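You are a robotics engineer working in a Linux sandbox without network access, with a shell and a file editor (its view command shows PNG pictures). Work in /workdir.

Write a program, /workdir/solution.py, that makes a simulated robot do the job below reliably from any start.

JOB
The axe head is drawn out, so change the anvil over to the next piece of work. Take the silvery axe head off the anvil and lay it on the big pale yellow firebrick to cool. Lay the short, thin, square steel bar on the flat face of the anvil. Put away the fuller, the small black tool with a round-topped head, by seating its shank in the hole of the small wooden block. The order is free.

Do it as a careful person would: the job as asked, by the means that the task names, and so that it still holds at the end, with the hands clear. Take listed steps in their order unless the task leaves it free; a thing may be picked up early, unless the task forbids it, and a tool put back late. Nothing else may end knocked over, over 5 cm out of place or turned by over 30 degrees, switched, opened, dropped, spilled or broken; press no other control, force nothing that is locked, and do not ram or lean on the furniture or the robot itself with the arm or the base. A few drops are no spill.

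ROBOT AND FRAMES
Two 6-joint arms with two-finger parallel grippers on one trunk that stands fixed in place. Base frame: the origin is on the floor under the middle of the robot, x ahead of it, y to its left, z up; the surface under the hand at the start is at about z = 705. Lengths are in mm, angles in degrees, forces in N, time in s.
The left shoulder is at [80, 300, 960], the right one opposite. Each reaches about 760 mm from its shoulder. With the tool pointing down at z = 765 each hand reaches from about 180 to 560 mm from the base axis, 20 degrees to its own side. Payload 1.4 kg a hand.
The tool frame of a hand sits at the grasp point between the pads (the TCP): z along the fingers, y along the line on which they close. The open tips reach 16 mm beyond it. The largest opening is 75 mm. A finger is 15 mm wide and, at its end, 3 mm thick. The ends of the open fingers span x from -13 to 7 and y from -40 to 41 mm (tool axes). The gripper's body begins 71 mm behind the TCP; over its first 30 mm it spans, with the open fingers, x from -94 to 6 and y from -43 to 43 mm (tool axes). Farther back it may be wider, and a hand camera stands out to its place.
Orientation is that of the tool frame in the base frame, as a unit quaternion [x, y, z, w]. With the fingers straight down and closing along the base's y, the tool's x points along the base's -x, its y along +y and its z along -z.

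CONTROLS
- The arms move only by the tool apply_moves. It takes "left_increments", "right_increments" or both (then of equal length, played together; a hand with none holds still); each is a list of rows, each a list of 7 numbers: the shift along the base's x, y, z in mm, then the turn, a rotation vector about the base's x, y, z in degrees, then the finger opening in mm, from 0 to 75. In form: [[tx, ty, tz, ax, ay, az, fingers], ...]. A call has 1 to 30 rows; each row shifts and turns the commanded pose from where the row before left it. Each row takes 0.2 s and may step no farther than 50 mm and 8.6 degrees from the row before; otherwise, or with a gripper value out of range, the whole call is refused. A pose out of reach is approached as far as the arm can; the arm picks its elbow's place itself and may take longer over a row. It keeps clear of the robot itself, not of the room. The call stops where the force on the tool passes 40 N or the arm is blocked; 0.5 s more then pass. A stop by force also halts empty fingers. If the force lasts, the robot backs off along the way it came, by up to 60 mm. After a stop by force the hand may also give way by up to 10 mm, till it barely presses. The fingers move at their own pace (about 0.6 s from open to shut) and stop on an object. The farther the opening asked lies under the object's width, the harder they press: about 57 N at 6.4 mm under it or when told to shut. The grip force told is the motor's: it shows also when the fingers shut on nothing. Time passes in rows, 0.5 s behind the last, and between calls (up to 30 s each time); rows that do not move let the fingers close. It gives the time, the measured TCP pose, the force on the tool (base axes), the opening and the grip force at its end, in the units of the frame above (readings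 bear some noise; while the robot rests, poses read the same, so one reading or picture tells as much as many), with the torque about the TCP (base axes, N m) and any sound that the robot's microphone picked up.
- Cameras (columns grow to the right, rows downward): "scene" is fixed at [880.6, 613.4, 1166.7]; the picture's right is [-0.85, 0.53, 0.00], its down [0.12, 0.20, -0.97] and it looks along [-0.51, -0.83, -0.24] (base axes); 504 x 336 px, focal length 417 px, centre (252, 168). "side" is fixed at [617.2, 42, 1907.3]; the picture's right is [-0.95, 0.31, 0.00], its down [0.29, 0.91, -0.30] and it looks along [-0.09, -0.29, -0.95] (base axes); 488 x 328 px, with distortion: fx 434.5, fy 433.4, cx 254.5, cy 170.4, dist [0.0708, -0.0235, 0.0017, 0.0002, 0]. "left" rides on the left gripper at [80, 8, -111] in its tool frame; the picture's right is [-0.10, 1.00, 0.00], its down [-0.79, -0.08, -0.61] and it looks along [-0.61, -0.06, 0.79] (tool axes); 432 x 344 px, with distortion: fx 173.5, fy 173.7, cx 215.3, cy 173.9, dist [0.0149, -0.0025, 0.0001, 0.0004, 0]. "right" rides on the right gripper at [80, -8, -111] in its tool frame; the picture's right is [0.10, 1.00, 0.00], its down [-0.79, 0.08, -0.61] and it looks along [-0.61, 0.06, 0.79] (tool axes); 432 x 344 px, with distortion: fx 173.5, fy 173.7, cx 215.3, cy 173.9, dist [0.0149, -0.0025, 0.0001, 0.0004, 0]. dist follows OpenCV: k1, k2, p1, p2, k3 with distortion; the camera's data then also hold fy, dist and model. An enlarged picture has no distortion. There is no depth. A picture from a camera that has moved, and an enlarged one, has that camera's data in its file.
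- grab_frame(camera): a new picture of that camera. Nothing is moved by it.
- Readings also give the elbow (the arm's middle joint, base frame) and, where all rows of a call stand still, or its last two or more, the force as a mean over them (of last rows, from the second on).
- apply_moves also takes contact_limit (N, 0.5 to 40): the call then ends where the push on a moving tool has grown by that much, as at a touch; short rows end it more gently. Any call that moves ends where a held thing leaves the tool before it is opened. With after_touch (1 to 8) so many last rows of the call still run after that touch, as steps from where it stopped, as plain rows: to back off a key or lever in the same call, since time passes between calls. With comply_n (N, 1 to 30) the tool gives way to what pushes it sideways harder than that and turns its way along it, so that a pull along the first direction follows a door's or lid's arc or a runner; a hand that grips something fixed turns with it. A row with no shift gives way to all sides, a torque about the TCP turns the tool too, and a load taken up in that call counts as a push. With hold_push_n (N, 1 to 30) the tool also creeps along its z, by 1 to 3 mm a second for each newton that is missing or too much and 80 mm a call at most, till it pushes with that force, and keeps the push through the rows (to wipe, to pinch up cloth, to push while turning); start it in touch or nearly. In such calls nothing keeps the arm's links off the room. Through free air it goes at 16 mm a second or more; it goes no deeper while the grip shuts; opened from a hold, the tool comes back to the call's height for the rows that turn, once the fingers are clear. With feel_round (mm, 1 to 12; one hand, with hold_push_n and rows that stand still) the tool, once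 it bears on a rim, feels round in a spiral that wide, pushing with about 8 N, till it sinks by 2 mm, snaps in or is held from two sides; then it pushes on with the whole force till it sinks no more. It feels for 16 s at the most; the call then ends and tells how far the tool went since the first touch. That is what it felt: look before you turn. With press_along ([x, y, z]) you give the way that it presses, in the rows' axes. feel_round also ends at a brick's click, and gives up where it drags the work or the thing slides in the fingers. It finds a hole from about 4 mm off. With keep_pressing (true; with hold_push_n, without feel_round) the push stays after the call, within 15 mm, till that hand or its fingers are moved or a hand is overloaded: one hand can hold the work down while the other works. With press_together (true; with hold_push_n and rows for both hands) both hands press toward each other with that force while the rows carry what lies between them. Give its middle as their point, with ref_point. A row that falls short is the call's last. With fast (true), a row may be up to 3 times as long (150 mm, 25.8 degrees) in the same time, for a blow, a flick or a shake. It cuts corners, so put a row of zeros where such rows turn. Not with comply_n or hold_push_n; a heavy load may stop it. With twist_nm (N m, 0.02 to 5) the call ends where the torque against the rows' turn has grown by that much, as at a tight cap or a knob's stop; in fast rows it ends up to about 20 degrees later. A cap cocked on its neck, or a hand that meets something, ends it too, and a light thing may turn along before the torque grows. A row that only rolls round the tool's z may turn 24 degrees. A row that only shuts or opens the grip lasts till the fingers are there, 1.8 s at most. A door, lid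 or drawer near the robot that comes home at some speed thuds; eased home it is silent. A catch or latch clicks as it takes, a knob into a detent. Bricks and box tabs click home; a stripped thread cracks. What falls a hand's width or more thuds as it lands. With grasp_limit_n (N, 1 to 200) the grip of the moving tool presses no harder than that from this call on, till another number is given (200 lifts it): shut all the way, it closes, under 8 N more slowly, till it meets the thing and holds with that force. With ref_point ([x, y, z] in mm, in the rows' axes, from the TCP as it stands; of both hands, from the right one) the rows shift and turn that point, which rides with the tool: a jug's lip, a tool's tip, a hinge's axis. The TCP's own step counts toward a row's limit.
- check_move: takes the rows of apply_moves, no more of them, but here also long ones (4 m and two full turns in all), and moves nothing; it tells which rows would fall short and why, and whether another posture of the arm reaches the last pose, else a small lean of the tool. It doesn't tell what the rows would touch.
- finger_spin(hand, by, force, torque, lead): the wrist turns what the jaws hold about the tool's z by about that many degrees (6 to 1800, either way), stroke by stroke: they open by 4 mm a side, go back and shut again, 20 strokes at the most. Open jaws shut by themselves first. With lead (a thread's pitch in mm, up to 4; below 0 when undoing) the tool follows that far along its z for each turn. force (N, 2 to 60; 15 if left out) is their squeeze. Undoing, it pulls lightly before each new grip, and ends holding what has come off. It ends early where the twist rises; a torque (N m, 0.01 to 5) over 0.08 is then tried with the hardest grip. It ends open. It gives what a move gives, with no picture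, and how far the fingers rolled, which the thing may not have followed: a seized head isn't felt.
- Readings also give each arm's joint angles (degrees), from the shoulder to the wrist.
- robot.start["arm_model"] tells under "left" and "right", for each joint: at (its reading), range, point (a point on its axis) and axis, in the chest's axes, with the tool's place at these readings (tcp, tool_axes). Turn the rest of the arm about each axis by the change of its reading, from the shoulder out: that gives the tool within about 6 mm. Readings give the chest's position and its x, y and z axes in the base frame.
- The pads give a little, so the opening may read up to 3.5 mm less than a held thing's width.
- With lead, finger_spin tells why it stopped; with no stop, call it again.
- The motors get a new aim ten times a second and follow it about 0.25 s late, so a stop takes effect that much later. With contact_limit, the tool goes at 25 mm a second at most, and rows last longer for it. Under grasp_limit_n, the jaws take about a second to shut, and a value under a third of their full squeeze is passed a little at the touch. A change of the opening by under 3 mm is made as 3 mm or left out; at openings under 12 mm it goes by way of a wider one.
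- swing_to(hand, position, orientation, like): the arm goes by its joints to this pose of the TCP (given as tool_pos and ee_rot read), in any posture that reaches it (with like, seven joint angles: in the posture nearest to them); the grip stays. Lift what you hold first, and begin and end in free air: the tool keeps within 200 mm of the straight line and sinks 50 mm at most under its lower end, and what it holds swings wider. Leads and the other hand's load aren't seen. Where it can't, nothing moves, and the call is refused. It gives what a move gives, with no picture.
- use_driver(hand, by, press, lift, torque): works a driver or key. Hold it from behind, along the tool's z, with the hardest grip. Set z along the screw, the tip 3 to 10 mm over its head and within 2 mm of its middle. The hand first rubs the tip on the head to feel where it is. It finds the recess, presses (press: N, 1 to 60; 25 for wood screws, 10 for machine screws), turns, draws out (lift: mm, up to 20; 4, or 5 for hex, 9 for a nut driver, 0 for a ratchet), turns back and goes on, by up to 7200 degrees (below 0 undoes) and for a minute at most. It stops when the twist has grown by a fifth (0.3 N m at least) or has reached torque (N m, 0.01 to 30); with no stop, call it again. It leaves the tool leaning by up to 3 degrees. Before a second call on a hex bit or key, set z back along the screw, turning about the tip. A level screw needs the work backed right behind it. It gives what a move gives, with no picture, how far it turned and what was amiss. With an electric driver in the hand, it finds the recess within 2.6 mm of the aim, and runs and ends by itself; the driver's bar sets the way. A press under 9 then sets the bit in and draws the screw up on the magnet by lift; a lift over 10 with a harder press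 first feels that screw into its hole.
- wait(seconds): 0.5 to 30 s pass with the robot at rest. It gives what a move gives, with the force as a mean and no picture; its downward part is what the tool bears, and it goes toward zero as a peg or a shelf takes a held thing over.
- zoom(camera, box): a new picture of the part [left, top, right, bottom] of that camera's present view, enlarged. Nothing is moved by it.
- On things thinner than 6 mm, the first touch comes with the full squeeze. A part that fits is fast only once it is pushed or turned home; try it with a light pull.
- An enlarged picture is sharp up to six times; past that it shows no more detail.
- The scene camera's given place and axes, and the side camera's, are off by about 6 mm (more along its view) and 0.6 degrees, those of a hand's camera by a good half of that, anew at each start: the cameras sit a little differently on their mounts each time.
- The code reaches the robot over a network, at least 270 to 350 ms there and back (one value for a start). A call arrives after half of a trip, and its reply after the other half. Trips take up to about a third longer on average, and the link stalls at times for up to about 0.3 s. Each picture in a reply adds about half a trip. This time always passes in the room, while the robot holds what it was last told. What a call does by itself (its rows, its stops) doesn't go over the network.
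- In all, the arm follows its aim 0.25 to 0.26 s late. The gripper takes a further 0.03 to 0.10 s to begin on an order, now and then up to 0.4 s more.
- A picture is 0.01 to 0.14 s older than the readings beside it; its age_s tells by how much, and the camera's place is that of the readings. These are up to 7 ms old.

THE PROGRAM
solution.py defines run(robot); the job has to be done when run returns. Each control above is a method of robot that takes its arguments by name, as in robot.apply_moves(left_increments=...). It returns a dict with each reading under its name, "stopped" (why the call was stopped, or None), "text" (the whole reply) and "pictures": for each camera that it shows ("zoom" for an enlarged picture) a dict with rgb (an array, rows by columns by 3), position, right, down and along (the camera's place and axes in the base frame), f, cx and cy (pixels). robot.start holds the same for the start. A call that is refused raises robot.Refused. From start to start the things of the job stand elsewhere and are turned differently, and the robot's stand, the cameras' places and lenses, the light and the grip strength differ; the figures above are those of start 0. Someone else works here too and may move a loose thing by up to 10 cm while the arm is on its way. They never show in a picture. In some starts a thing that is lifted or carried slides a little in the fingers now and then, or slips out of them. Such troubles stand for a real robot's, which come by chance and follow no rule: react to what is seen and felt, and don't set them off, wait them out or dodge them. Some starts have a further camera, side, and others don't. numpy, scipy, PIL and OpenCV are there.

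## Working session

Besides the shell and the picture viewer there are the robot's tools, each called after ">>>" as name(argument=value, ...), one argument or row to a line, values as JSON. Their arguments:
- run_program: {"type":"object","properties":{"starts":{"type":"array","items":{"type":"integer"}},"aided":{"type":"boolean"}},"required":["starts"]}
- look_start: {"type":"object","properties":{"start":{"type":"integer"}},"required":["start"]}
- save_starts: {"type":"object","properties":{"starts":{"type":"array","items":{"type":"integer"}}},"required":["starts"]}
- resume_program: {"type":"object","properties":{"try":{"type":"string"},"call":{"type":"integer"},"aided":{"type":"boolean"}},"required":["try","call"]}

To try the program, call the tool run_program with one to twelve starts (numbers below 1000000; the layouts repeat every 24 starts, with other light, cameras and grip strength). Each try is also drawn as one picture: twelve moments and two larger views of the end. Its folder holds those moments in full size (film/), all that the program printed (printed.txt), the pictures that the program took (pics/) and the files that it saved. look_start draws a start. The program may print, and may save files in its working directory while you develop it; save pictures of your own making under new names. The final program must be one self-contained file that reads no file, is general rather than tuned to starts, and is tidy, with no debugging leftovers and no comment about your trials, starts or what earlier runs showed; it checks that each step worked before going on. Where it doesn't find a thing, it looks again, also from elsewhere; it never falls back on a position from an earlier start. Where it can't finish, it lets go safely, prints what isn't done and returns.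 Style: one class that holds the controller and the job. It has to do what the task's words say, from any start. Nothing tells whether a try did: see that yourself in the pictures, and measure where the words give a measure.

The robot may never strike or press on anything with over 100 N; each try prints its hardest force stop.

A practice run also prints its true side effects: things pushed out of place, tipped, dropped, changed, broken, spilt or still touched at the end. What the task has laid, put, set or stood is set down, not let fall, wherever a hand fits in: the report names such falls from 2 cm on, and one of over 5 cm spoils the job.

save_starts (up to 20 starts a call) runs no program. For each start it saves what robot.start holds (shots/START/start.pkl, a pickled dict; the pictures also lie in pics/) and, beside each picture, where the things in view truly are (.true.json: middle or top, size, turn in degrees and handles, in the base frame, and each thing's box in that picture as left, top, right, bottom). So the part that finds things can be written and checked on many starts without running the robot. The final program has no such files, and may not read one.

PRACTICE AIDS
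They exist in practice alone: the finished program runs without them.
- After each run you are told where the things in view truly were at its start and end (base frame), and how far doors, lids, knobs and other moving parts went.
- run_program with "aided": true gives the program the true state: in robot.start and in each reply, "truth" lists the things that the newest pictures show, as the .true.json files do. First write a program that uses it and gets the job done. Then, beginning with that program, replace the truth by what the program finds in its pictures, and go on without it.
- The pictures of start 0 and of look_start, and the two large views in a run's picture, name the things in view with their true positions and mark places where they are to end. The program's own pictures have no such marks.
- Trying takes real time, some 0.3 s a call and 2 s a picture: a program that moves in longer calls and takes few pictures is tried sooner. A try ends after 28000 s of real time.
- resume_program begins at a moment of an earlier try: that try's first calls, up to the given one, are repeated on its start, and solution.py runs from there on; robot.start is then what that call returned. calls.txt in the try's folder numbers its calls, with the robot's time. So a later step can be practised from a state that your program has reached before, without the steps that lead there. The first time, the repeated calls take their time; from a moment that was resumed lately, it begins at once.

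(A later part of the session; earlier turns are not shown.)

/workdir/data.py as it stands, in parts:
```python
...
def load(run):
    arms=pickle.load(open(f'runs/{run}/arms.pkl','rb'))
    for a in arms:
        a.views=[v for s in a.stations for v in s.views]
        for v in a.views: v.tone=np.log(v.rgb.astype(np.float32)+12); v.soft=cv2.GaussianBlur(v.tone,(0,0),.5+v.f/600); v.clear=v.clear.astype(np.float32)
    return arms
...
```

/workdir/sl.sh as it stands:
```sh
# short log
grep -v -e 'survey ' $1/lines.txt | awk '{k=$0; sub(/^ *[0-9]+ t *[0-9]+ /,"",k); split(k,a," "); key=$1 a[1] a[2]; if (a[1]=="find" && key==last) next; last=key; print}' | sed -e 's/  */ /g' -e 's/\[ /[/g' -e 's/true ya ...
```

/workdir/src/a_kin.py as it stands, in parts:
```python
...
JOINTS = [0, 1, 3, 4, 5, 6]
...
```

```bash
cd /workdir; sh sl.sh runs/016_start3 140 | grep -v miss | sed -n '12,36p'; echo; sh sl.sh runs/016_start8 150 | grep -v 'miss False' | sed -n '26,150p'
```

```text
 lag 8 [4.9 1. 9. ]
 45 t 169 laid axe [482.3 -154.8 775.1] y 45 t 5 s 0.00 gaps [30.6, 75.1]
 53 t 191 find brick [492.5 -140.8 732.4] y 45 t 0 s 0.89 err [-2.5 0.2 -4.6] T -135 t 0
 57 t 198 find axe [476.7 -160.4 777.6] y 43 t 3 s 0.63 err [-3.3 -0.4 -3.4] T -137 t 4
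 61 t 213 find bar [575.9 -452.2 707.2] y 135 t 0 s 0.57 err [-4.1 0.8 -3.8] T -45 t 0
 61 t 213 plan right bar [575.9 -452.2 722. ] y 135 t 145 s 9.50 ch [-0. -0. -0.] [0. 0. 0.]
 66 t 238 rec bar [578. -453.8 708.6] y 135 t 0 s 0.51 err [-2. -0.8 -2.4] T -45 t 0
 arrive [2.6 -0.3 -1.5]
 70 t 251 rec bar [578.3 -453.6 708.7] y 135 t 0 s 0.48 err [-1.7 -0.6 -2.3] T -45 t 0
 72 t 258 grasp bar [581. -454.4 706.5] y 135 t 1 s 0.00 gaps [24.1, 75.1]
 76 t 266 held bar [579.8 -453.7 732. ] y 135 t 3 s 0.71 err [-0.2 -1.7 -7. ] T -45 t 1 ch [2.2 -0.2 5.7] [-0.6 4. 0.1]
 76 t 266 goal bar [675.5 -332. 928.9] y 170 t 9 s 2.08
 79 t 275 held bar [677.6 -334.9 1023.7] y 169 t 17 s 0.67 err [3.6 1.1 -4.3] T -11 t 17 ch [-2.6 0.1 -2.6] [0. -3.6 0.8]
 79 t 275 goal bar [675.5 -332. 930.9] y -180 t 12 s 2.06
 lag 8 [2.1 -1.4 4.3]
 84 t 300 laid bar [677.5 -334.2 926.8] y -179 t 13 s 0.00 gaps [11.2, 75.1]
 91 t 316 find bar [677.1 -334.5 920.5] y 1 t 0 s 0.66 err [1.1 0.5 -5.5] T 1 t 0
 95 t 326 find fuller [535. 85.7 737.1] y 0 t 0 s 0.67 err [-2. 0.7 -2.9] T -90 t 0
 95 t 326 plan right fuller [557.2 85.9 726.8] y -180 t 135 s 7.98 ch [0. 0. -0.] [0. 0. 0.]
 98 t 346 rec fuller [538.1 85.9 738.3] y -0 t 0 s 0.75 err [1.1 0.9 -1.7] T -90 t 0
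 arrive [1.5 -0.2 3.5]
102 t 361 rec fuller [538.4 86. 738.6] y -0 t 0 s 0.86 err [1.4 1. -1.4] T -90 t 0
102 t 361 grasp fuller [539.6 85.7 741.8] y -0 t 0 s 0.00 gaps [75.1, 75.1]
106 t 369 held fuller [535.6 82.2 759.5] y -0 t 1 s 0.91 err [1.6 1.2 -1.5] T -90 t 1 ch [-0.2 -0.2 0.8] [0.2 0.8 0.4]
106 t 369 goal fuller [455.7 -388.6 751.1] y -45 t 0 s 3.94

143 t 393 find bar [269.9 -588. 711.2] y 132 t 0 s 0.27 err [-310.1 -135. 0.2] T -45 t 0
147 t 401 find bar [572.8 -449.2 710.5] y 135 t 0 s 0.44 err [-7.2 3.8 -0.5] T -45 t 0
152 t 413 find bar [576.4 263.6 710.7] y 136 t 0 s 0.20 err [-3.6 716.6 -0.3] T -45 t 0
157 t 426 find bar [576.2 -451.1 706.6] y 135 t 0 s 0.48 err [-3.8 1.9 -4.4] T -45 t 0
157 t 426 plan right bar [575.2 -452.1 724.9] y 130 t 144 s 11.64 ch [-0. -0. 2.9] [-7. -0. 0.]
162 t 450 rec bar [576.2 -449.6 705.8] y 135 t 0 s 0.39 err [-3.8 3.4 -5.2] T -45 t 0
166 t 458 find bar [573.7 -449.8 708.7] y 135 t 0 s 0.48 err [-6.3 3.2 -2.3] T -45 t 0
166 t 458 plan right bar [573.7 -449.8 722. ] y 135 t 145 s 11.23 ch [-0. -0. -0.] [0. 0. 0.]
169 t 472 rec bar [574.1 -447.9 704.1] y 136 t 0 s 0.39 err [-5.9 5.1 -6.9] T -45 t 0
 arrive [1.1 -0. -5.4]
172 t 484 rec bar [573.2 -448.7 707.2] y 135 t 0 s 0.46 err [-6.8 4.3 -3.8] T -45 t 0
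174 t 491 grasp bar [576. -450.6 705.2] y 135 t 1 s 0.00 gaps [23.4, 74.9]
178 t 499 held bar [573.9 -451.4 738.6] y 135 t 4 s 0.44 err [-2.1 1.6 1.6] T -45 t 1 ch [-6.9 -0.4 -1.5] [-1. 4.4 0.2]
178 t 499 goal bar [670.7 -331.5 927. ] y 169 t 9 s 1.84
181 t 508 held bar [676.7 -335.6 1008.8] y 167 t 15 s 0.72 err [4.7 1.4 -5.2] T -13 t 16 ch [1.3 -0.3 8.4] [-0.6 -3.1 1. ]
181 t 508 goal bar [670.7 -331.5 929.1] y 179 t 12 s 1.72
 lag 8 [2. 0.5 4.7]
187 t 537 laid bar [672.7 -329.6 926.2] y 179 t 13 s 0.00 gaps [11.2, 74.9]
194 t 552 find bar [671. -330.7 919.3] y -1 t 0 s 0.64 err [1. 0.3 -6.7] T -1 t 0
198 t 562 find fuller [533.3 87.6 738. ] y -180 t 0 s 0.65 err [-3.7 2.6 -2. ] T -90 t 0
198 t 562 plan right fuller [555.5 87.8 726.8] y -180 t 135 s 7.83 ch [0. 0. 0.] [0. 0. 0.]
201 t 580 rec fuller [531.4 89.7 726.1] y -178 t 0 s 0.06 err [-102.6 63.7 -2.9] T 161 t 121
205 t 588 find fuller [632. 28.8 722.9] y 71 t 122 s 0.60 err [-2. 2.8 -6.1] T 161 t 121
205 t 588 plan left fuller [664.3 17.8 696.2] y 161 t 142 s 18.11 ch [0. 0. 0.] [0. 0. 0.]
210 t 631 rec fuller [638.6 28.9 735.5] y 72 t 122 s 0.64 err [4.6 2.9 6.5] T 161 t 121
 arrive [0.5 -0.1 0.6]
214 t 647 rec fuller [639.3 27.7 737.7] y 71 t 122 s 0.53 err [5.3 1.7 8.7] T 161 t 121
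214 t 647 grasp fuller [639.1 28.8 736.1] y 72 t 121 s 0.00 gaps [74.9, 74.9]
 miss True [1.2 -0.2 1.8 -0.1 -0.4 0. ]
 STOP 217 'stopped in row 12 (left hand): the held thing left the tool; the commanded pose is now the'
227 t 680 find fuller [645.5 23.9 729.5] y 72 t 115 s 0.54 err [7.5 -1.1 0.5] T 161 t 121
227 t 680 plan left fuller [681. 11.7 700.7] y 163 t 135 s 19.86 ch [0. 0. 0.] [0. 0. 0.]
230 t 718 rec fuller [644.4 26.9 733.2] y 71 t 115 s 0.65 err [6.4 1.9 4.2] T 161 t 121
 arrive [1.2 -0.1 2.2]
234 t 732 rec fuller [644.5 26.4 735.9] y 71 t 115 s 0.62 err [6.5 1.4 6.9] T 161 t 121
234 t 732 grasp fuller [645.6 26.8 735.3] y 71 t 115 s 0.00 gaps [74.9, 74.6]
 STOP 237 'stopped in row 13 (left hand): the arm was blocked; the commanded pose is now the measured'
239 t 742 held fuller [632.9 33.5 739.3] y 71 t 119 s 0.66 err [6.9 1.5 6.3] T 161 t 122 ch [1.5 1.4 2.5] [-0.2 -0. 0.1]
239 t 742 goal fuller [343.2 -53.3 728.9] y -30 t 122 s 15.13
 miss True [0. 0.1 -0. 0.1 -0.1 -0.1]
 STOP 240 'stopped in row 9 (left hand): the held thing left the tool; the commanded pose is now the '
250 t 771 find fuller [650.2 44.8 725.9] y 64 t 90 s 0.60 err [8.2 -0.2 0.9] T 160 t 90
250 t 771 plan left fuller [689.4 25.6 700.9] y 154 t 135 s 17.60 ch [-0. -0. -0.] [0. 0. 0.]
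253 t 810 rec fuller [647.8 47.5 730. ] y 64 t 90 s 0.81 err [5.8 2.5 5. ] T 160 t 90
 arrive [-0.1 0.8 -0.1]
257 t 825 rec fuller [647.9 46.6 729.5] y 64 t 90 s 0.68 err [5.9 1.6 4.5] T 160 t 90
257 t 825 grasp fuller [647.7 48.3 729.9] y 64 t 90 s 0.00 gaps [74.9, 74.9]
261 t 833 held fuller [654.3 48.7 756.5] y 65 t 90 s 0.75 err [8.3 2.7 6.5] T -35 t 89 ch [-1.1 1.2 2.5] [-0.6 0.6 -0.2]
261 t 833 goal fuller [400. 4. 725.] y 60 t 90 s 13.62
264 t 846 held fuller [402.8 2. 821.8] y 60 t 86 s 0.71 err [3.8 1. 4.8] T -38 t 84 ch [2.1 0.1 0.3] [-0.1 -2.7 1. ]
264 t 846 goal fuller [400. 4. 725.] y 60 t 90 s 12.89
 lag 8 [10. -7.9 15.2]
269 t 868 laid fuller [410.5 -4.8 731.2] y 60 t 87 s 0.00 gaps [74.9, 43.7]
276 t 888 find fuller [424.9 -13.6 730.8] y 61 t 121 s 0.61 err [4.9 -1.6 1.8] T 150 t 121
276 t 888 plan left fuller [451. -28.3 695.2] y 151 t 151 s 17.75 ch [-0. 0. 0.] [0. 0. 0.]
279 t 922 rec fuller [424.8 -11.7 733.9] y 60 t 121 s 0.67 err [4.8 0.3 4.9] T 150 t 121
 arrive [-0.9 1.5 -1.4]
282 t 934 rec fuller [425. -12.3 733.8] y 60 t 121 s 0.70 err [5. -0.3 4.8] T 150 t 121
282 t 934 grasp fuller [423.9 -10.3 732.5] y 60 t 122 s 0.00 gaps [74.9, 74.9]
286 t 943 held fuller [426.8 -10.1 762.4] y 61 t 124 s 0.76 err [4.8 0.9 7.4] T 150 t 120 ch [1.6 1.6 -0.6] [-0.7 2.5 -0.6]
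286 t 943 goal fuller [343.2 -53.3 728.9] y -30 t 122 s 14.37
 miss True [-1.5 -0.5 -1.3 0. 0.3 -0.2]
 STOP 287 'stopped in row 10 (left hand): the held thing left the tool; the commanded pose is now the'
297 t 972 find fuller [412.3 -2.3 727.7] y 41 t 90 s 0.56 err [5.3 -1.3 2.7] T 131 t 90
297 t 972 plan right fuller [426.6 -18.6 692.4] y -49 t 175 s 13.04 ch [-0. -0. -0.] [0. 0. 0.]
302 t1022 rec fuller [405.1 0.4 726. ] y 41 t 90 s 0.55 err [-1.9 1.4 1. ] T 131 t 90
 arrive [1.2 0.1 -0. ]
305 t1033 rec fuller [405.5 0.8 725. ] y 41 t 90 s 0.63 err [-1.5 1.8 -0. ] T 131 t 90
305 t1033 grasp fuller [406.4 0.6 726. ] y 41 t 90 s 0.00 gaps [74.9, 74.9]
309 t1041 held fuller [402.6 -4.4 747.7] y 41 t 91 s 0.70 err [-0.4 0.6 -0.3] T -131 t 90 ch [0.6 -0.5 0.5] [0.3 -0.8 -0.7]
309 t1041 goal fuller [344. -52. 725.] y -120 t 90 s 10.35
312 t1051 held fuller [333.7 -46.8 809.2] y -120 t 48 s 0.57 err [-10.3 5.2 -0.8] T -41 t 91 ch [5. 0. -10.4] [-0.3 42.1 0.2]
312 t1051 goal fuller [400. 4. 725.] y -120 t 90 s 9.23
 lag 8 [2.3 1.8 7.8]
317 t1073 laid fuller [401.1 5.4 724.8] y -120 t 90 s 0.00 gaps [43.7, 74.9]
324 t1090 find fuller [409.7 -0.1 726.9] y -120 t 121 s 0.56 err [-4.3 1.9 -2.1] T -30 t 121
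324 t1090 plan left fuller [418.2 -5.1 694.9] y 150 t 134 s 12.27 ch [0. 0. -0.] [0. 0. 0.]
329 t1134 rec fuller [416.3 0.2 735. ] y -120 t 121 s 0.57 err [2.3 2.2 6. ] T -30 t 121
 arrive [0.2 -0. 0.6]
332 t1148 rec fuller [416.7 -0.9 733.4] y -120 t 121 s 0.65 err [2.7 1.1 4.4] T -30 t 121
332 t1148 grasp fuller [416.5 0.3 735.6] y -120 t 122 s 0.00 gaps [74.9, 74.9]
336 t1158 held fuller [429. -9.2 760.2] y -120 t 108 s 0.50 err [12. -4.2 -1.8] T -31 t 121 ch [-4.8 0. 8.4] [-0. 14.2 0. ]
336 t1158 goal fuller [400. 4. 725.] y -120 t 90 s 8.08
338 t1163 held fuller [402.3 3.4 808.2] y -119 t 90 s 0.70 err [12.3 -3.6 -3.8] T -30 t 103 ch [-1.8 -0.4 1.7] [-0.3 -0.1 -0.1]
338 t1163 goal fuller [400. 4. 725.] y -120 t 90 s 7.81
 lag 8 [4.9 -4.9 5.1]
343 t1185 laid fuller [404.9 -2.4 722. ] y -120 t 92 s 0.00 gaps [74.9, 43.7]
350 t1203 find fuller [392.2 6.8 731.9] y -120 t 121 s 0.62 err [4.2 -0.2 2.9] T -30 t 121
350 t1203 plan left fuller [396.7 4.2 693.7] y 150 t 144 s 11.86 ch [-0. -0. 0.] [0. 0. 0.]
353 t1235 rec fuller [392.5 8.3 734.2] y -120 t 121 s 0.71 err [4.5 1.3 5.2] T -30 t 121
 arrive [2.3 -1.7 2.1]
356 t1249 rec fuller [392.2 8.1 733.4] y -120 t 121 s 0.78 err [4.2 1.1 4.4] T -30 t 121
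356 t1249 grasp fuller [394.7 6.8 736.5] y -120 t 122 s 0.00 gaps [74.9, 74.9]
360 t1259 held fuller [396.1 6.6 765.9] y -121 t 121 s 0.78 err [4.1 1.6 5.9] T -31 t 121 ch [-0.9 1.7 -0.9] [0.7 1.6 0.7]
360 t1259 goal fuller [400. 4. 725.] y -120 t 90 s 8.31
362 t1266 held fuller [401.4 1.2 818.7] y -120 t 91 s 0.73 err [5.4 2.2 5.7] T -2 t 91 ch [0.8 -0.3 0.5] [-0.2 0.1 -0.2]
362 t1266 goal fuller [400. 4. 725.] y -120 t 90 s 7.96
 lag 8 [2.1 -3. 12.2]
368 t1290 laid fuller [402.1 -0.1 729.7] y -120 t 91 s 0.00 gaps [74.9, 43.7]
375 t1305 find fuller [403.1 0.3 728.3] y -120 t 91 s 0.58 err [4.1 -0.7 3.3] T -30 t 90
375 t1305 plan right fuller [404.8 -1.1 699.4] y -29 t 144 s 7.80 ch [0. -0. -0.] [0. 0. 0.]
380 t1337 rec fuller [396.4 1.9 723.1] y -120 t 91 s 0.63 err [-2.6 0.9 -1.9] T -30 t 90
 arrive [-0.2 -0. 0.4]
383 t1348 rec fuller [396.3 3. 723.2] y -120 t 91 s 0.56 err [-2.7 2. -1.8] T -30 t 90
383 t1348 grasp fuller [396.2 1.9 723.4] y -120 t 91 s 0.00 gaps [74.9, 74.9]
387 t1357 held fuller [395.6 1.6 753. ] y -121 t 90 s 0.67 err [-2.4 2.6 -2. ] T -110 t 90 ch [0.1 0.5 0.2] [-0.1 -0.5 0.1]
387 t1357 goal fuller [455.5 -387.7 745.2] y 45 t 0 s 5.09
 miss True [-0.6 -0.8 -2.2 -0.1 0.1 -0.2]
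 STOP 388 'stopped in row 17 (right hand): the held thing left the tool; the commanded pose is now th'
398 t1389 find fuller [427.8 60.1 726.6] y 90 t 90 s 0.47 err [-4.2 2.1 -0.4] T -148 t 90
398 t1389 plan left fuller [436.4 46.1 701.7] y 122 t 135 s 13.09 ch [-0. 0. -0.] [0. 0. 0.]
402 t1433 rec fuller [434.7 57.3 731.5] y 128 t 90 s 0.79 err [2.7 -0.7 4.5] T -148 t 90
 arrive [-0.9 0.3 -1. ]
406 t1448 rec fuller [435.3 57.4 731.1] y 158 t 90 s 0.85 err [3.3 -0.6 4.1] T -148 t 90
406 t1448 grasp fuller [433.8 57.6 730.5] y 133 t 90 s 0.00 gaps [74.9, 74.9]
410 t1458 held fuller [439.2 56.1 762.3] y 44 t 90 s 0.82 err [4.2 0.1 5.3] T -148 t 90 ch [-0.6 1.4 0.9] [0.7 -0.3 0.9]
410 t1458 goal fuller [344. -52. 740.4] y 30 t 0 s 9.52
420 t1478 held fuller [345.5 -50.8 832.2] y 31 t 2 s 0.71 err [3.5 0.2 8.2] T 120 t 3 ch [1.8 -1.6 0. ] [-0.7 -0.5 -1.3]
420 t1478 goal fuller [400. 4. 740.4] y 30 t 0 s 8.44
 lag 8 [4.3 -3.5 14.5]
425 t1499 laid fuller [404.9 -0.2 746.1] y 30 t 3 s 0.00 gaps [74.9, 39.8]
432 t1518 find fuller [407.7 -0.6 742.3] y -151 t 0 s 0.73 err [4.7 -0.6 2.3] T 119 t 0
432 t1518 plan right fuller [403.2 7.3 726.7] y -61 t 165 s 4.95 ch [-0. 0. 0.] [0. 0. 0.]
436 t1549 rec fuller [400.1 2.2 741.6] y -151 t 0 s 0.75 err [-2.9 2.2 1.6] T 119 t 0
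 arrive [0.2 0.6 0.3]
```

View /workdir/runs/016_start8/film.png

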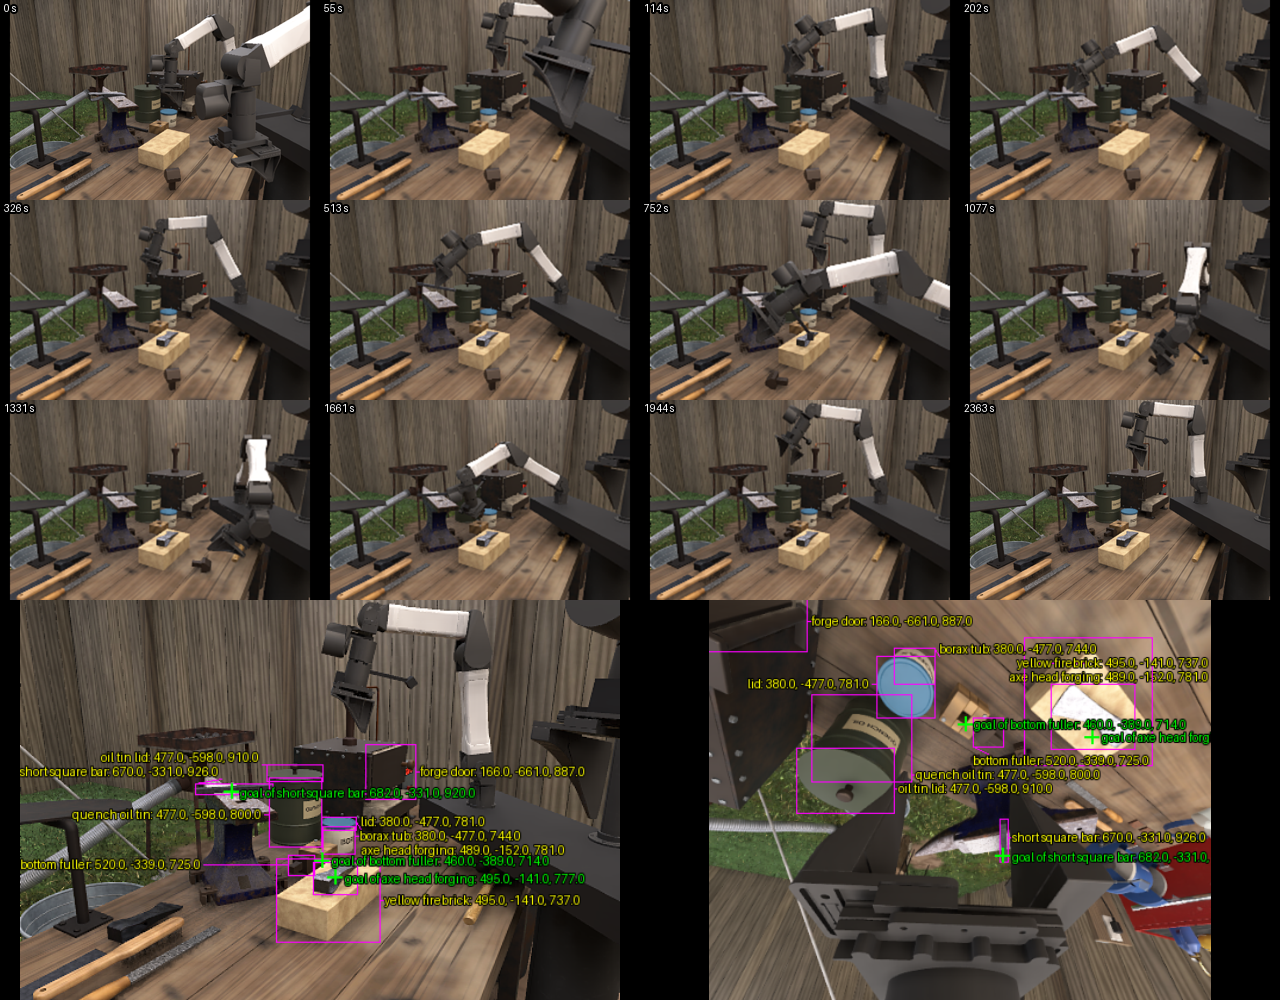

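```bash
cd /workdir && sh sl.sh runs/016_start8 140 | grep -v 'miss False' | sed -n '1,25p;151,260p'
```

```text
 41 t 114 find axe [714. -332.1 919.4] y 12 t 0 s 0.52 err [2. 2.9 -6.6] T -169 t 0
 41 t 114 plan right axe [727.6 -328.8 935.1] y -161 t 115 s 5.98 ch [0. -0. 0.] [0. 0. 0.]
 44 t 130 rec axe [718.7 -329.6 920.3] y 12 t 0 s 0.62 err [6.7 5.4 -5.7] T -169 t 0
 arrive [-0.3 1.3 -0.9]
 55 t 152 rec axe [718.1 -329.5 923.2] y 12 t 0 s 0.27 err [6.1 5.5 -2.8] T -169 t 0
 62 t 169 find brick [491.5 -139.6 732.5] y 45 t 0 s 0.68 err [-3.5 1.4 -4.5] T -135 t 0
 66 t 178 find axe [711.4 -334.7 918.2] y 11 t 0 s 0.61 err [-0.6 0.3 -7.8] T -169 t 0
 66 t 178 plan right axe [722.3 -332.4 936.1] y -162 t 120 s 8.43 ch [0. 0. 0.] [0. 0. 0.]
 69 t 196 rec axe [716.3 -331. 920.5] y 12 t 0 s 0.60 err [4.3 4. -5.5] T -169 t 0
 arrive [0.2 -0.2 -0.5]
 80 t 218 rec axe [716.9 -334.4 921.9] y 12 t 0 s 0.61 err [4.9 0.6 -4.1] T -169 t 0
 80 t 218 grasp axe [716.4 -331.2 920. ] y 12 t 0 s 0.00 gaps [74.9, 74.9]
 84 t 227 held axe [710.1 -331.9 941.4] y 11 t 4 s 0.48 err [7.1 2.1 -1.6] T -170 t 4 ch [-2.6 -0.1 -0.8] [-0.2 0.3 1.1]
 84 t 227 goal axe [482.8 -148.5 779.7] y 45 t 3 s 2.44
 87 t 241 rec brick [492.6 -137.7 732. ] y 45 t 0 s 0.41 err [-2.4 3.3 -5. ] T -135 t 0
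 88 t 241 held axe [480.4 -149.7 860.7] y 45 t 1 s 0.77 err [3.4 8.3 -3.3] T -135 t 3 ch [6.1 0.3 5.8] [0.6 0.6 -0.7]
 88 t 241 goal axe [483.8 -146.5 774.6] y 45 t 3 s 1.23
 lag 8 [6.6 2.9 12.7]
 96 t 279 laid axe [492.5 -144. 780.7] y 46 t 6 s 0.00 gaps [29.1, 74.9]
103 t 299 find brick [491.6 -139.7 732.8] y 45 t 0 s 0.73 err [-3.4 1.3 -4.2] T -135 t 0
107 t 307 find axe [485. -152.3 776.2] y 49 t 6 s 0.65 err [-4. -0.3 -4.8] T -131 t 4
111 t 321 find bar [562.5 -438.1 708.5] y 135 t 0 s 0.39 err [-17.5 14.9 -2.5] T -45 t 0
115 t 330 find bar [575. -451.3 709.6] y 135 t 0 s 0.44 err [-5. 1.7 -1.4] T -45 t 0
119 t 337 find bar [269.7 -587.6 710.9] y 133 t 0 s 0.26 err [-310.3 -134.6 -0.1] T -45 t 0
124 t 348 find bar [542.7 295.6 711.2] y 136 t 0 s 0.18 err [-37.3 748.6 0.2] T -45 t 0
439 t1560 rec fuller [400.8 2.3 740.6] y -151 t 0 s 0.78 err [-2.2 2.3 0.6] T 119 t 0
439 t1560 grasp fuller [400.4 2.9 741.9] y -151 t 0 s 0.00 gaps [74.9, 74.9]
443 t1568 held fuller [394.4 -1.7 766. ] y -151 t 2 s 0.84 err [-2.6 3.3 1. ] T 119 t 1 ch [-0.2 0. 0.1] [-0.4 -1.2 0.1]
443 t1568 goal fuller [455.5 -387.7 745.2] y 135 t 0 s 2.13
446 t1579 rec block [458.3 -388. 721.5] y -135 t 0 s 0.51
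447 t1579 held fuller [456.5 -385.4 831.8] y 135 t 10 s 0.55 err [0.5 0.6 -10.2] T 45 t 4 ch [5.1 0.7 10.3] [-0.1 -10.2 -0. ]
447 t1579 goal fuller [458.3 -387.9 742.5] y 135 t 0 s 1.15
450 t1591 held fuller [452.7 -386.4 798.7] y 135 t 8 s 0.69 err [0.7 -0.4 -4.3] T 45 t 7 ch [-4.6 -0.6 -5.8] [0.2 7.2 0.1]
450 t1591 rec block [458.9 -388.5 721.9] y -135 t 0 s 0.53
 end [-9. -3.2 19.7]
457 t1618 held fuller [454.8 -388.3 785. ] y 135 t 3 s 0.59 err [-0.2 -0.3 -4. ] T 45 t 1 ch [-0.3 0. 0.1] [0.4 3.2 0.5]
457 t1618 rec block [459. -388.3 721.9] y -135 t 0 s 0.52
 end [-5. -2.7 5.7]
460 t1629 held fuller [464. -378.6 780.2] y 136 t 51 s 0.53 err [8. 8.4 -9.8] T 46 t 4 ch [9.6 0.1 10.8] [0.1 -50.4 0.1]
460 t1629 rec block [459. -387.6 721.9] y -134 t 0 s 0.58
 end [17.3 33.1 13.8]
469 t1676 held fuller [467.6 -382.8 790.6] y 135 t 24 s 0.66 err [12.6 9.2 -16.4] T 37 t 41 ch [1.3 0.3 -1.7] [0.4 -16.1 -0.4]
469 t1676 rec block [459.8 -387.3 721.6] y -134 t 0 s 0.55
 end [18.3 14.8 14.7]
472 t1685 held fuller [468.1 -404.7 812.9] y 129 t 31 s 0.62 err [16.1 6.3 -16.1] T 15 t 49 ch [1.1 0.2 0.2] [0.1 -1.5 -0. ]
472 t1685 goal fuller [400. 4. 725.] y 120 t 90 s 51.92
 side step [-15. 0. 0.]
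 miss True [-6.7 4.4 -27.4 0.1 2.8 -0.3]
481 t1727 held fuller [387. -5.3 816.2] y 120 t 26 s 0.66 err [-2. 0.7 -0.8] T 31 t 26 ch [-13.7 -0.5 1.2] [-0.4 64.1 -0.1]
481 t1727 goal fuller [459.8 -387.3 742.6] y 136 t 0 s 1.82
486 t1748 held fuller [453.7 -388. 783. ] y 135 t 0 s 0.61 err [-0.3 0. -4. ] T 46 t 4 ch [3.8 0.2 8.6] [0.4 -0.6 0.5]
486 t1748 rec block [459.1 -387.9 721.7] y -134 t 0 s 0.53
 end [-5. -1.3 3.9]
492 t1773 held fuller [456.7 -387. 780.8] y 135 t 2 s 0.59 err [-0.3 -0. -5.2] T 46 t 6 ch [-1.8 -0.4 4. ] [-0.1 1.4 -0. ]
492 t1773 rec block [459.2 -387.5 721.9] y -134 t 0 s 0.55
 end [-3.1 -0.8 1.6]
496 t1788 held fuller [455.8 -386.5 786.7] y 135 t 7 s 0.62 err [0.8 0.5 -4.3] T 46 t 7 ch [3.2 -0.1 -2.5] [0.1 -6.5 -0.3]
496 t1788 rec block [459.2 -387.6 721.8] y -135 t 0 s 0.60
 end [-1.3 3.7 7.7]
500 t1801 held fuller [454. -387.1 785.4] y 136 t 3 s 0.60 err [-1. -1.1 -3.6] T 46 t 1 ch [-0.7 0. 0.1] [0.1 3.3 0.1]
500 t1801 rec block [458.9 -388.6 720.7] y -135 t 0 s 0.47
 end [-6.2 -1.3 7.4]
 depth [-3.2 -0.3 6.2]
509 t1839 held fuller [473.9 -366.4 800.3] y 135 t 47 s 0.60 err [20.9 20.6 12.3] T 45 t 5 ch [-4.8 -0. -4.7] [0. -48.3 -0. ]
509 t1839 rec block [459.5 -387.6 721.5] y -135 t 0 s 0.41
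 end [23.4 45.7 32.8]
 STOP 515 'rm can: row 1 (row 1: joint 4 at its end (1 is at the shoulder); short by 4.0 mm and 2.0 d'
517 t1870 held fuller [440.1 -408.3 788.3] y 135 t 24 s 0.37 err [2.1 0.7 -3.7] T 38 t 33 ch [14.6 0.3 4.4] [0.1 29.1 0.1]
517 t1870 goal fuller [400. 4. 725.] y 120 t 90 s 52.80
 STOP 518 'rm can: row 1 (row 1: joint 4 at its end (1 is at the shoulder); short by 11.0 mm and 1.0 '
520 t1874 held fuller [430.8 -415.5 795.2] y 136 t 51 s 0.38 err [-3.2 -4.5 3.2] T 38 t 34 ch [8.2 0.3 2.6] [0.2 55.9 0.3]
520 t1874 goal fuller [400. 4. 725.] y 120 t 90 s 52.82
 STOP 521 'rm can: row 1 (row 1: joint 4 at its end (1 is at the shoulder); short by 12.0 mm and 2.0 '
523 t1877 held fuller [432.3 -419.4 804.6] y 136 t 51 s 0.41 err [-2.7 -3.4 1.6] T 38 t 35 ch [7.4 -0.1 3.1] [-0.2 55.4 0.8]
523 t1877 goal fuller [344. -52. 740.4] y 120 t 0 s 53.58
 side step [0. 30. 0.]
 STOP 524 'rm can: row 1 (row 1: joint 4 at its end (1 is at the shoulder); short by 9.0 mm and 2.0 d'
 STOP 526 'rm can: row 1 (row 1: joint 4 at its end (1 is at the shoulder); short by 12.0 mm and 2.0 '
528 t1884 held fuller [434.4 -422.2 818.5] y 138 t 20 s 0.32 err [3.4 0.8 -2.5] T 38 t 38 ch [15.6 -1.6 -1.4] [-1.1 -36.5 -0.9]
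528 t1884 goal fuller [344. -52. 740.4] y 120 t 0 s 53.63
 STOP 529 'rm can: row 1 (row 1: joint 4 at its end (1 is at the shoulder); short by 12.0 mm and 2.0 '
531 t1888 held fuller [428.5 -426.9 829.1] y 140 t 29 s 0.51 err [2.5 0.1 -1.9] T 39 t 39 ch [10.6 -0.5 -2.3] [-0.4 -27.5 -1.1]
531 t1888 goal fuller [344. -52. 740.4] y -150 t 0 s 54.30
 STOP 532 'rm can: row 1 (row 1: joint 4 at its end (1 is at the shoulder); short by 12.0 mm and 2.0 '
 STOP 534 'rm can: row 1 (row 1: joint 4 at its end (1 is at the shoulder); short by 12.0 mm and 2.0 '
 STOP 536 'rm can: row 1 (row 1: joint 4 at its end (1 is at the shoulder); short by 11.0 mm and 2.0 '
537 t1897 laid fuller [423.8 -440.4 860.2] y 143 t 33 s 0.00 gaps [43.7, 74.9]
 miss True [-0.3 -1.6 4.5 -0.6 0.1 0.4]
 STOP 540 'rm can: row 1 (row 1: joint 4 at its end (1 is at the shoulder); short by 11.0 mm and 2.0 '
548 t1924 find fuller [504.1 -345.2 741. ] y 43 t 0 s 0.25 err [-15.9 -6.2 16. ] T -137 t 90
584 t2070 find fuller [503.6 -346.4 741.9] y 44 t 0 s 0.27 err [-16.4 -7.4 16.9] T -137 t 90
589 t2093 find fuller [259.7 152.7 740.4] y -44 t 0 s 0.23 err [-260.3 491.7 15.4] T -137 t 90
594 t2113 find fuller [514.4 -336.9 723.7] y -60 t 90 s 0.34 err [-5.6 2.1 -1.3] T -137 t 90
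598 t2138 find brick [492.1 -140.1 731.7] y 45 t 0 s 0.63 err [-2.9 0.9 -5.3] T -135 t 0
602 t2147 find axe [484.7 -152.9 776.7] y 49 t 6 s 0.53 err [-4.3 -0.9 -4.3] T -131 t 4
606 t2162 find bar [671.5 -329.9 918.3] y 2 t 0 s 0.67 err [1.5 1.1 -7.7] T 1 t 0
610 t2173 find fuller [449.4 -472.4 728.9] y -170 t 122 s 0.22 err [-70.6 -133.4 3.9] T -137 t 90
643 t2308 find fuller [260.4 152.5 740.3] y 135 t 0 s 0.21 err [-259.6 491.5 15.3] T -137 t 90
648 t2326 find fuller [503.6 -346.5 741.7] y 44 t 0 s 0.27 err [-16.4 -7.5 16.7] T -137 t 90
652 t2344 find fuller [513.4 -337.2 724.8] y -17 t 90 s 0.33 err [-6.6 1.8 -0.2] T -137 t 90
errors [array([-3.3, -0.9, 0.3, -1.1, 0.6, 4.7]), array([6.4, 1.4, 0.2, 0.7, -1.4, -4.6])]
```

```bash
cd /workdir && cat > g1.py <<'E'
exec(open('lv.py').read().split("if __name__")[0])
d=pickle.load(open(f'runs/{sys.argv[1]}/log.pkl','rb'))
for i,(n,k,r) in enumerate(d['calls'],1):
    if any(a<=i<=b for a,b in [map(int,s.split('-')) for s in sys.argv[2:]]) and 'time_s' in r:
        h=[x[:-11] for x in k if x.endswith('increments')]; h=h[0] if h else last; last=h
        print(i,n[:5],h,len(k.get(h+'_increments',[])),r['time_s'],np.array(r[h+'_tool_pos']),'gap',r[h+'_finger_gap'],'grip',r[h+'_gripper_force'],'F',np.array(r[h+'_contact_force']),(r['stopped'] or '')[:70],r.get('sound',''))
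E
python g1.py 016_start8 215-218 235-241 283-288 384-389
```

```text
215 apply left 4 649.2 [645.4  12.9 748.8] gap 43.7 grip 53.3 F [ 1.7 -2.1 -0.5]  
216 apply left 7 651.5 [647.   12.4 752.9] gap 43.7 grip 52.8 F [-5.3  2.1 -4.3]  
217 apply left 12 654.8 [662.7   4.4 821.3] gap 0.0 grip 37.5 F [-1.5 -0.1 -0.6] stopped in row 12 (left hand): the held thing left the tool; the comma 
218 wait left 0 656.7 [662.8   4.3 821.5] gap 0.0 grip 37.4 F [ 1.  -0.4  0. ]  
235 apply left 4 734.5 [651.1  11.6 751.8] gap 43.9 grip 52.8 F [0.7 0.6 0.2]  
236 apply left 7 736.7 [653.9  10.6 757.6] gap 43.9 grip 52.9 F [-6.   3.1 -3.4]  
237 apply left 13 740.7 [640.3  16.9 757.5] gap 43.7 grip 51.5 F [ 1.6 -0.2 -2.7] stopped in row 13 (left hand): the arm was blocked; the commanded pose 
238 wait left 0 742.5 [640.1  17.  757.2] gap 43.7 grip 51.7 F [ 2.2 -0.5 -2.7]  
240 apply left 18 746.5 [673.4  -0.6 904.2] gap 0.0 grip 36.5 F [ 4.3 -2.3 -0.3] stopped in row 9 (left hand): the held thing left the tool; the comman 
241 wait left 0 748.4 [673.6  -0.1 904. ] gap 0.0 grip 36.0 F [ 0.1  0.8 -0.7]  
283 apply left 4 936.9 [426.8 -35.3 739.8] gap 43.7 grip 53.4 F [-0.5  0.8  0.4]  
284 apply left 7 939.1 [429.7 -37.4 742.6] gap 43.7 grip 52.7 F [-0.8  1.1 -4.4]  
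285 apply left 15 943.0 [429.2 -36.1 768.4] gap 43.7 grip 52.8 F [ 0.5  0.3 -7.2]  
287 apply left 26 947.0 [409.8 -53.5 796.8] gap 0.0 grip 41.2 F [0.5 0.  0.1] stopped in row 10 (left hand): the held thing left the tool; the comma 
288 wait left 0 948.8 [409.8 -53.5 796.8] gap 0.0 grip 40.7 F [-0.2  0.9  0.1]  
384 apply right 4 1350.8 [391.    6.2 728.3] gap 43.7 grip 53.1 F [ 0.  -0.4  0. ]  
385 apply right 7 1353.0 [391.3   6.3 729. ] gap 43.7 grip 53.1 F [ 0.   1.8 -6. ]  
386 apply right 15 1356.8 [391.4   5.2 758.9] gap 43.7 grip 53.5 F [ 1.6  4.3 -6.8]  
388 apply right 30 1362.2 [403.6   0.2 887.1] gap 0.0 grip 40.9 F [-0.9  0.3 -0.2] stopped in row 17 (right hand): the held thing left the tool; the comm 
389 wait right 0 1364.0 [403.6   0.2 887.1] gap 0.0 grip 40.9 F [-0.1 -0.5 -0.4]  
```

```bash
cd /workdir && python lv.py 016_start8 312 336 447:held 457:held 460:held 509:held 55 87 594 111; grep survey runs/016_start8/lines.txt | cut -c1-120; python - <<'E'
exec(open('lv.py').read().split("if __name__")[0])
d=pickle.load(open('runs/016_start8/log.pkl','rb')); print(d['arms'][0].limits.T)
for i in (216,217,236,237,238,514,515,516,518,519,521):
    n,k,r=d['calls'][i-1]; h=[x[:-11] for x in k if x.endswith('increments')]; h=h[0] if h else last; last=h
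    print(i,n,np.array(r[h+'_joint angles'])[JOINTS], np.sum(k.get(h+'_increments',[[0]*7]),0)[:6], np.array(k.get(h+'_increments',[[0]*7])[0][:6]))
print(d['calls'][236][2]['text'][:500]); print(d['calls'][517][2]['text'][:500])
E
```

```text
 14 t  32 survey     brick  [264.7 -61.8 736.2] yaw 46 tilt 0 s 0.16  err [-230.3   79.2   -0.8] true yaw -135 tilt 0
 14 t  32 survey     block  [ 455.5 -387.7  724.2] yaw -135 tilt 0 s 0.42
 14 t  32 survey     anvil  [ 662.4 -283.3  914.6] yaw -81 tilt 0 s 0.58
 36 t  81 survey     brick  [ 499.2 -144.6  739.6] yaw 45 tilt 0 s 0.78  err [ 4.2 -3.6  2.6] true yaw -135 tilt 0
 36 t  81 survey     tub    [ 389.8 -483.   781.4] yaw 116 tilt 0 s 0.77  err [  4.8 -13.    0.4] true yaw -135 tilt 0
 36 t  81 survey     tin    [ 485.2 -617.8  805.8] yaw 24 tilt 0 s 0.49  err [  8.2 -19.8   5.8] true yaw -135 tilt 0
 36 t  81 survey     axe    [ 725.2 -355.9  924. ] yaw 10 tilt 0 s 0.55  err [ 13.2 -20.9  -2. ] true yaw -169 tilt 0
 36 t  81 survey     bar    [ 584.7 -458.   713.7] yaw 135 tilt 0 s 0.63  err [ 4.7 -5.   2.7] true yaw -45 tilt 0
 36 t  81 survey     fuller [540.2  84.5 744.8] yaw -180 tilt 0 s 0.61  err [ 3.2 -0.5  4.8] true yaw -90 tilt 0
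[[-148.  -88.   31.  -88.    2. -118.]
 [ 173.  118.  175.   88.  178.  118.]]
216 apply_moves [26.6 73.1 50.7  9.7 93.9  6.5] [ 24.14 -11.98  45.4   -3.6   -6.96   0.07] [ 2.19 -1.34  4.29 -0.54 -0.75 -0.05]
217 apply_moves [26.7 67.2 50.2 10.6 93.9  6.6] [-1.31  0.73 37.55 -0.18 -0.54 -0.06] [ 0.24 -0.07  3.03 -0.17 -0.52 -0.06]
236 apply_moves [26.3 70.5 59.4 -2.7 92.8  5.7] [ 25.87 -12.5   50.75  -3.83  -7.45  -0.02] [ 3.37 -1.55  5.63 -0.48 -0.68 -0.1 ]
237 apply_moves [26.3 68.9 59.4  3.5 92.6  5.7] [-0.94  0.46 38.1  -0.19 -0.38 -0.  ] [ 0.59 -0.32  3.38 -0.18 -0.35 -0.  ]
238 wait [26.3 68.9 59.4  3.5 92.6  5.7] [0 0 0 0 0 0] [0 0 0 0 0 0]
514 apply_moves [  2.7  66.9  51.4  84.8 120.5 -34.5] [-7.33 -1.24  4.19 -0.54  2.21 -0.1 ] [-5.13  1.66 -0.43 -0.87  2.09  0.13]
515 apply_moves [  2.7  66.9  51.4  84.8 120.5 -34.5] [-1.28 -0.52  2.01 -0.07  0.96 -0.26] [-4.98  1.64 -0.67 -0.97  2.02  0.22]
516 wait [  2.7  66.9  51.4  84.8 120.5 -34.5] [0 0 0 0 0 0] [0 0 0 0 0 0]
518 apply_moves [  2.6  66.4  52.9  84.5 121.3 -34.5] [ -1.28  -6.66 139.56  -5.51 -14.04   1.68] [-0.59 -5.96 20.12 -2.36  0.78  1.19]
519 wait [  2.6  66.4  52.9  84.5 121.3 -34.5] [0 0 0 0 0 0] [0 0 0 0 0 0]
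521 apply_moves [  2.5  64.7  54.1  84.4 122.7 -34.8] [ -1.33  -6.65 139.15  -5.64 -13.93   1.76] [-1.31 -5.99 20.68 -2.39  1.12  1.23]
time_s: 740.7
left_tool_pos: [640.3, 16.9, 757.5]
left_ee_rot: [0.154, 0.9, -0.093, 0.398]
left_contact_force: [1.6, -0.2, -2.7]
left_wrist_torque: [-0.1, -0.13, 0.05]
left_finger_gap: 43.7
left_gripper_force: 51.5
left_joint angles: [26.3, 68.9, 0.0, 59.4, 3.5, 92.6, 5.7]
left_elbow: [299.1, 182.0, 1054.9]
right_tool_pos: [352.9, -373.3, 1058.0]
right_ee_rot: [0.131, 0.988, -0.019, 0.075]
right_contact_force: [0.1, 0.4, -0.3]
right_wrist_torque: [-0.02, -0.02, -0.01]
right_finger_gap: 74.9
righ
time_s: 1871.8
left_tool_pos: [352.8, 385.7, 1055.9]
left_ee_rot: [-0.125, 0.982, 0.01, 0.142]
left_contact_force: [-0.2, -0.6, -0.1]
left_wrist_torque: [-0.05, 0.02, 0.0]
left_finger_gap: 74.9
left_gripper_force: 0.0
left_joint angles: [-16.9, 4.3, 0.0, 82.0, 77.5, 88.3, -2.2]
left_elbow: [97.9, 311.1, 1223.0]
right_tool_pos: [454.2, -390.0, 826.8]
right_ee_rot: [-0.352, 0.876, -0.199, -0.263]
right_contact_force: [6.2, 1.1, -6.6]
right_wrist_torque: [0.13, -0.06, -0.07]
right_finger_gap: 43.7
```

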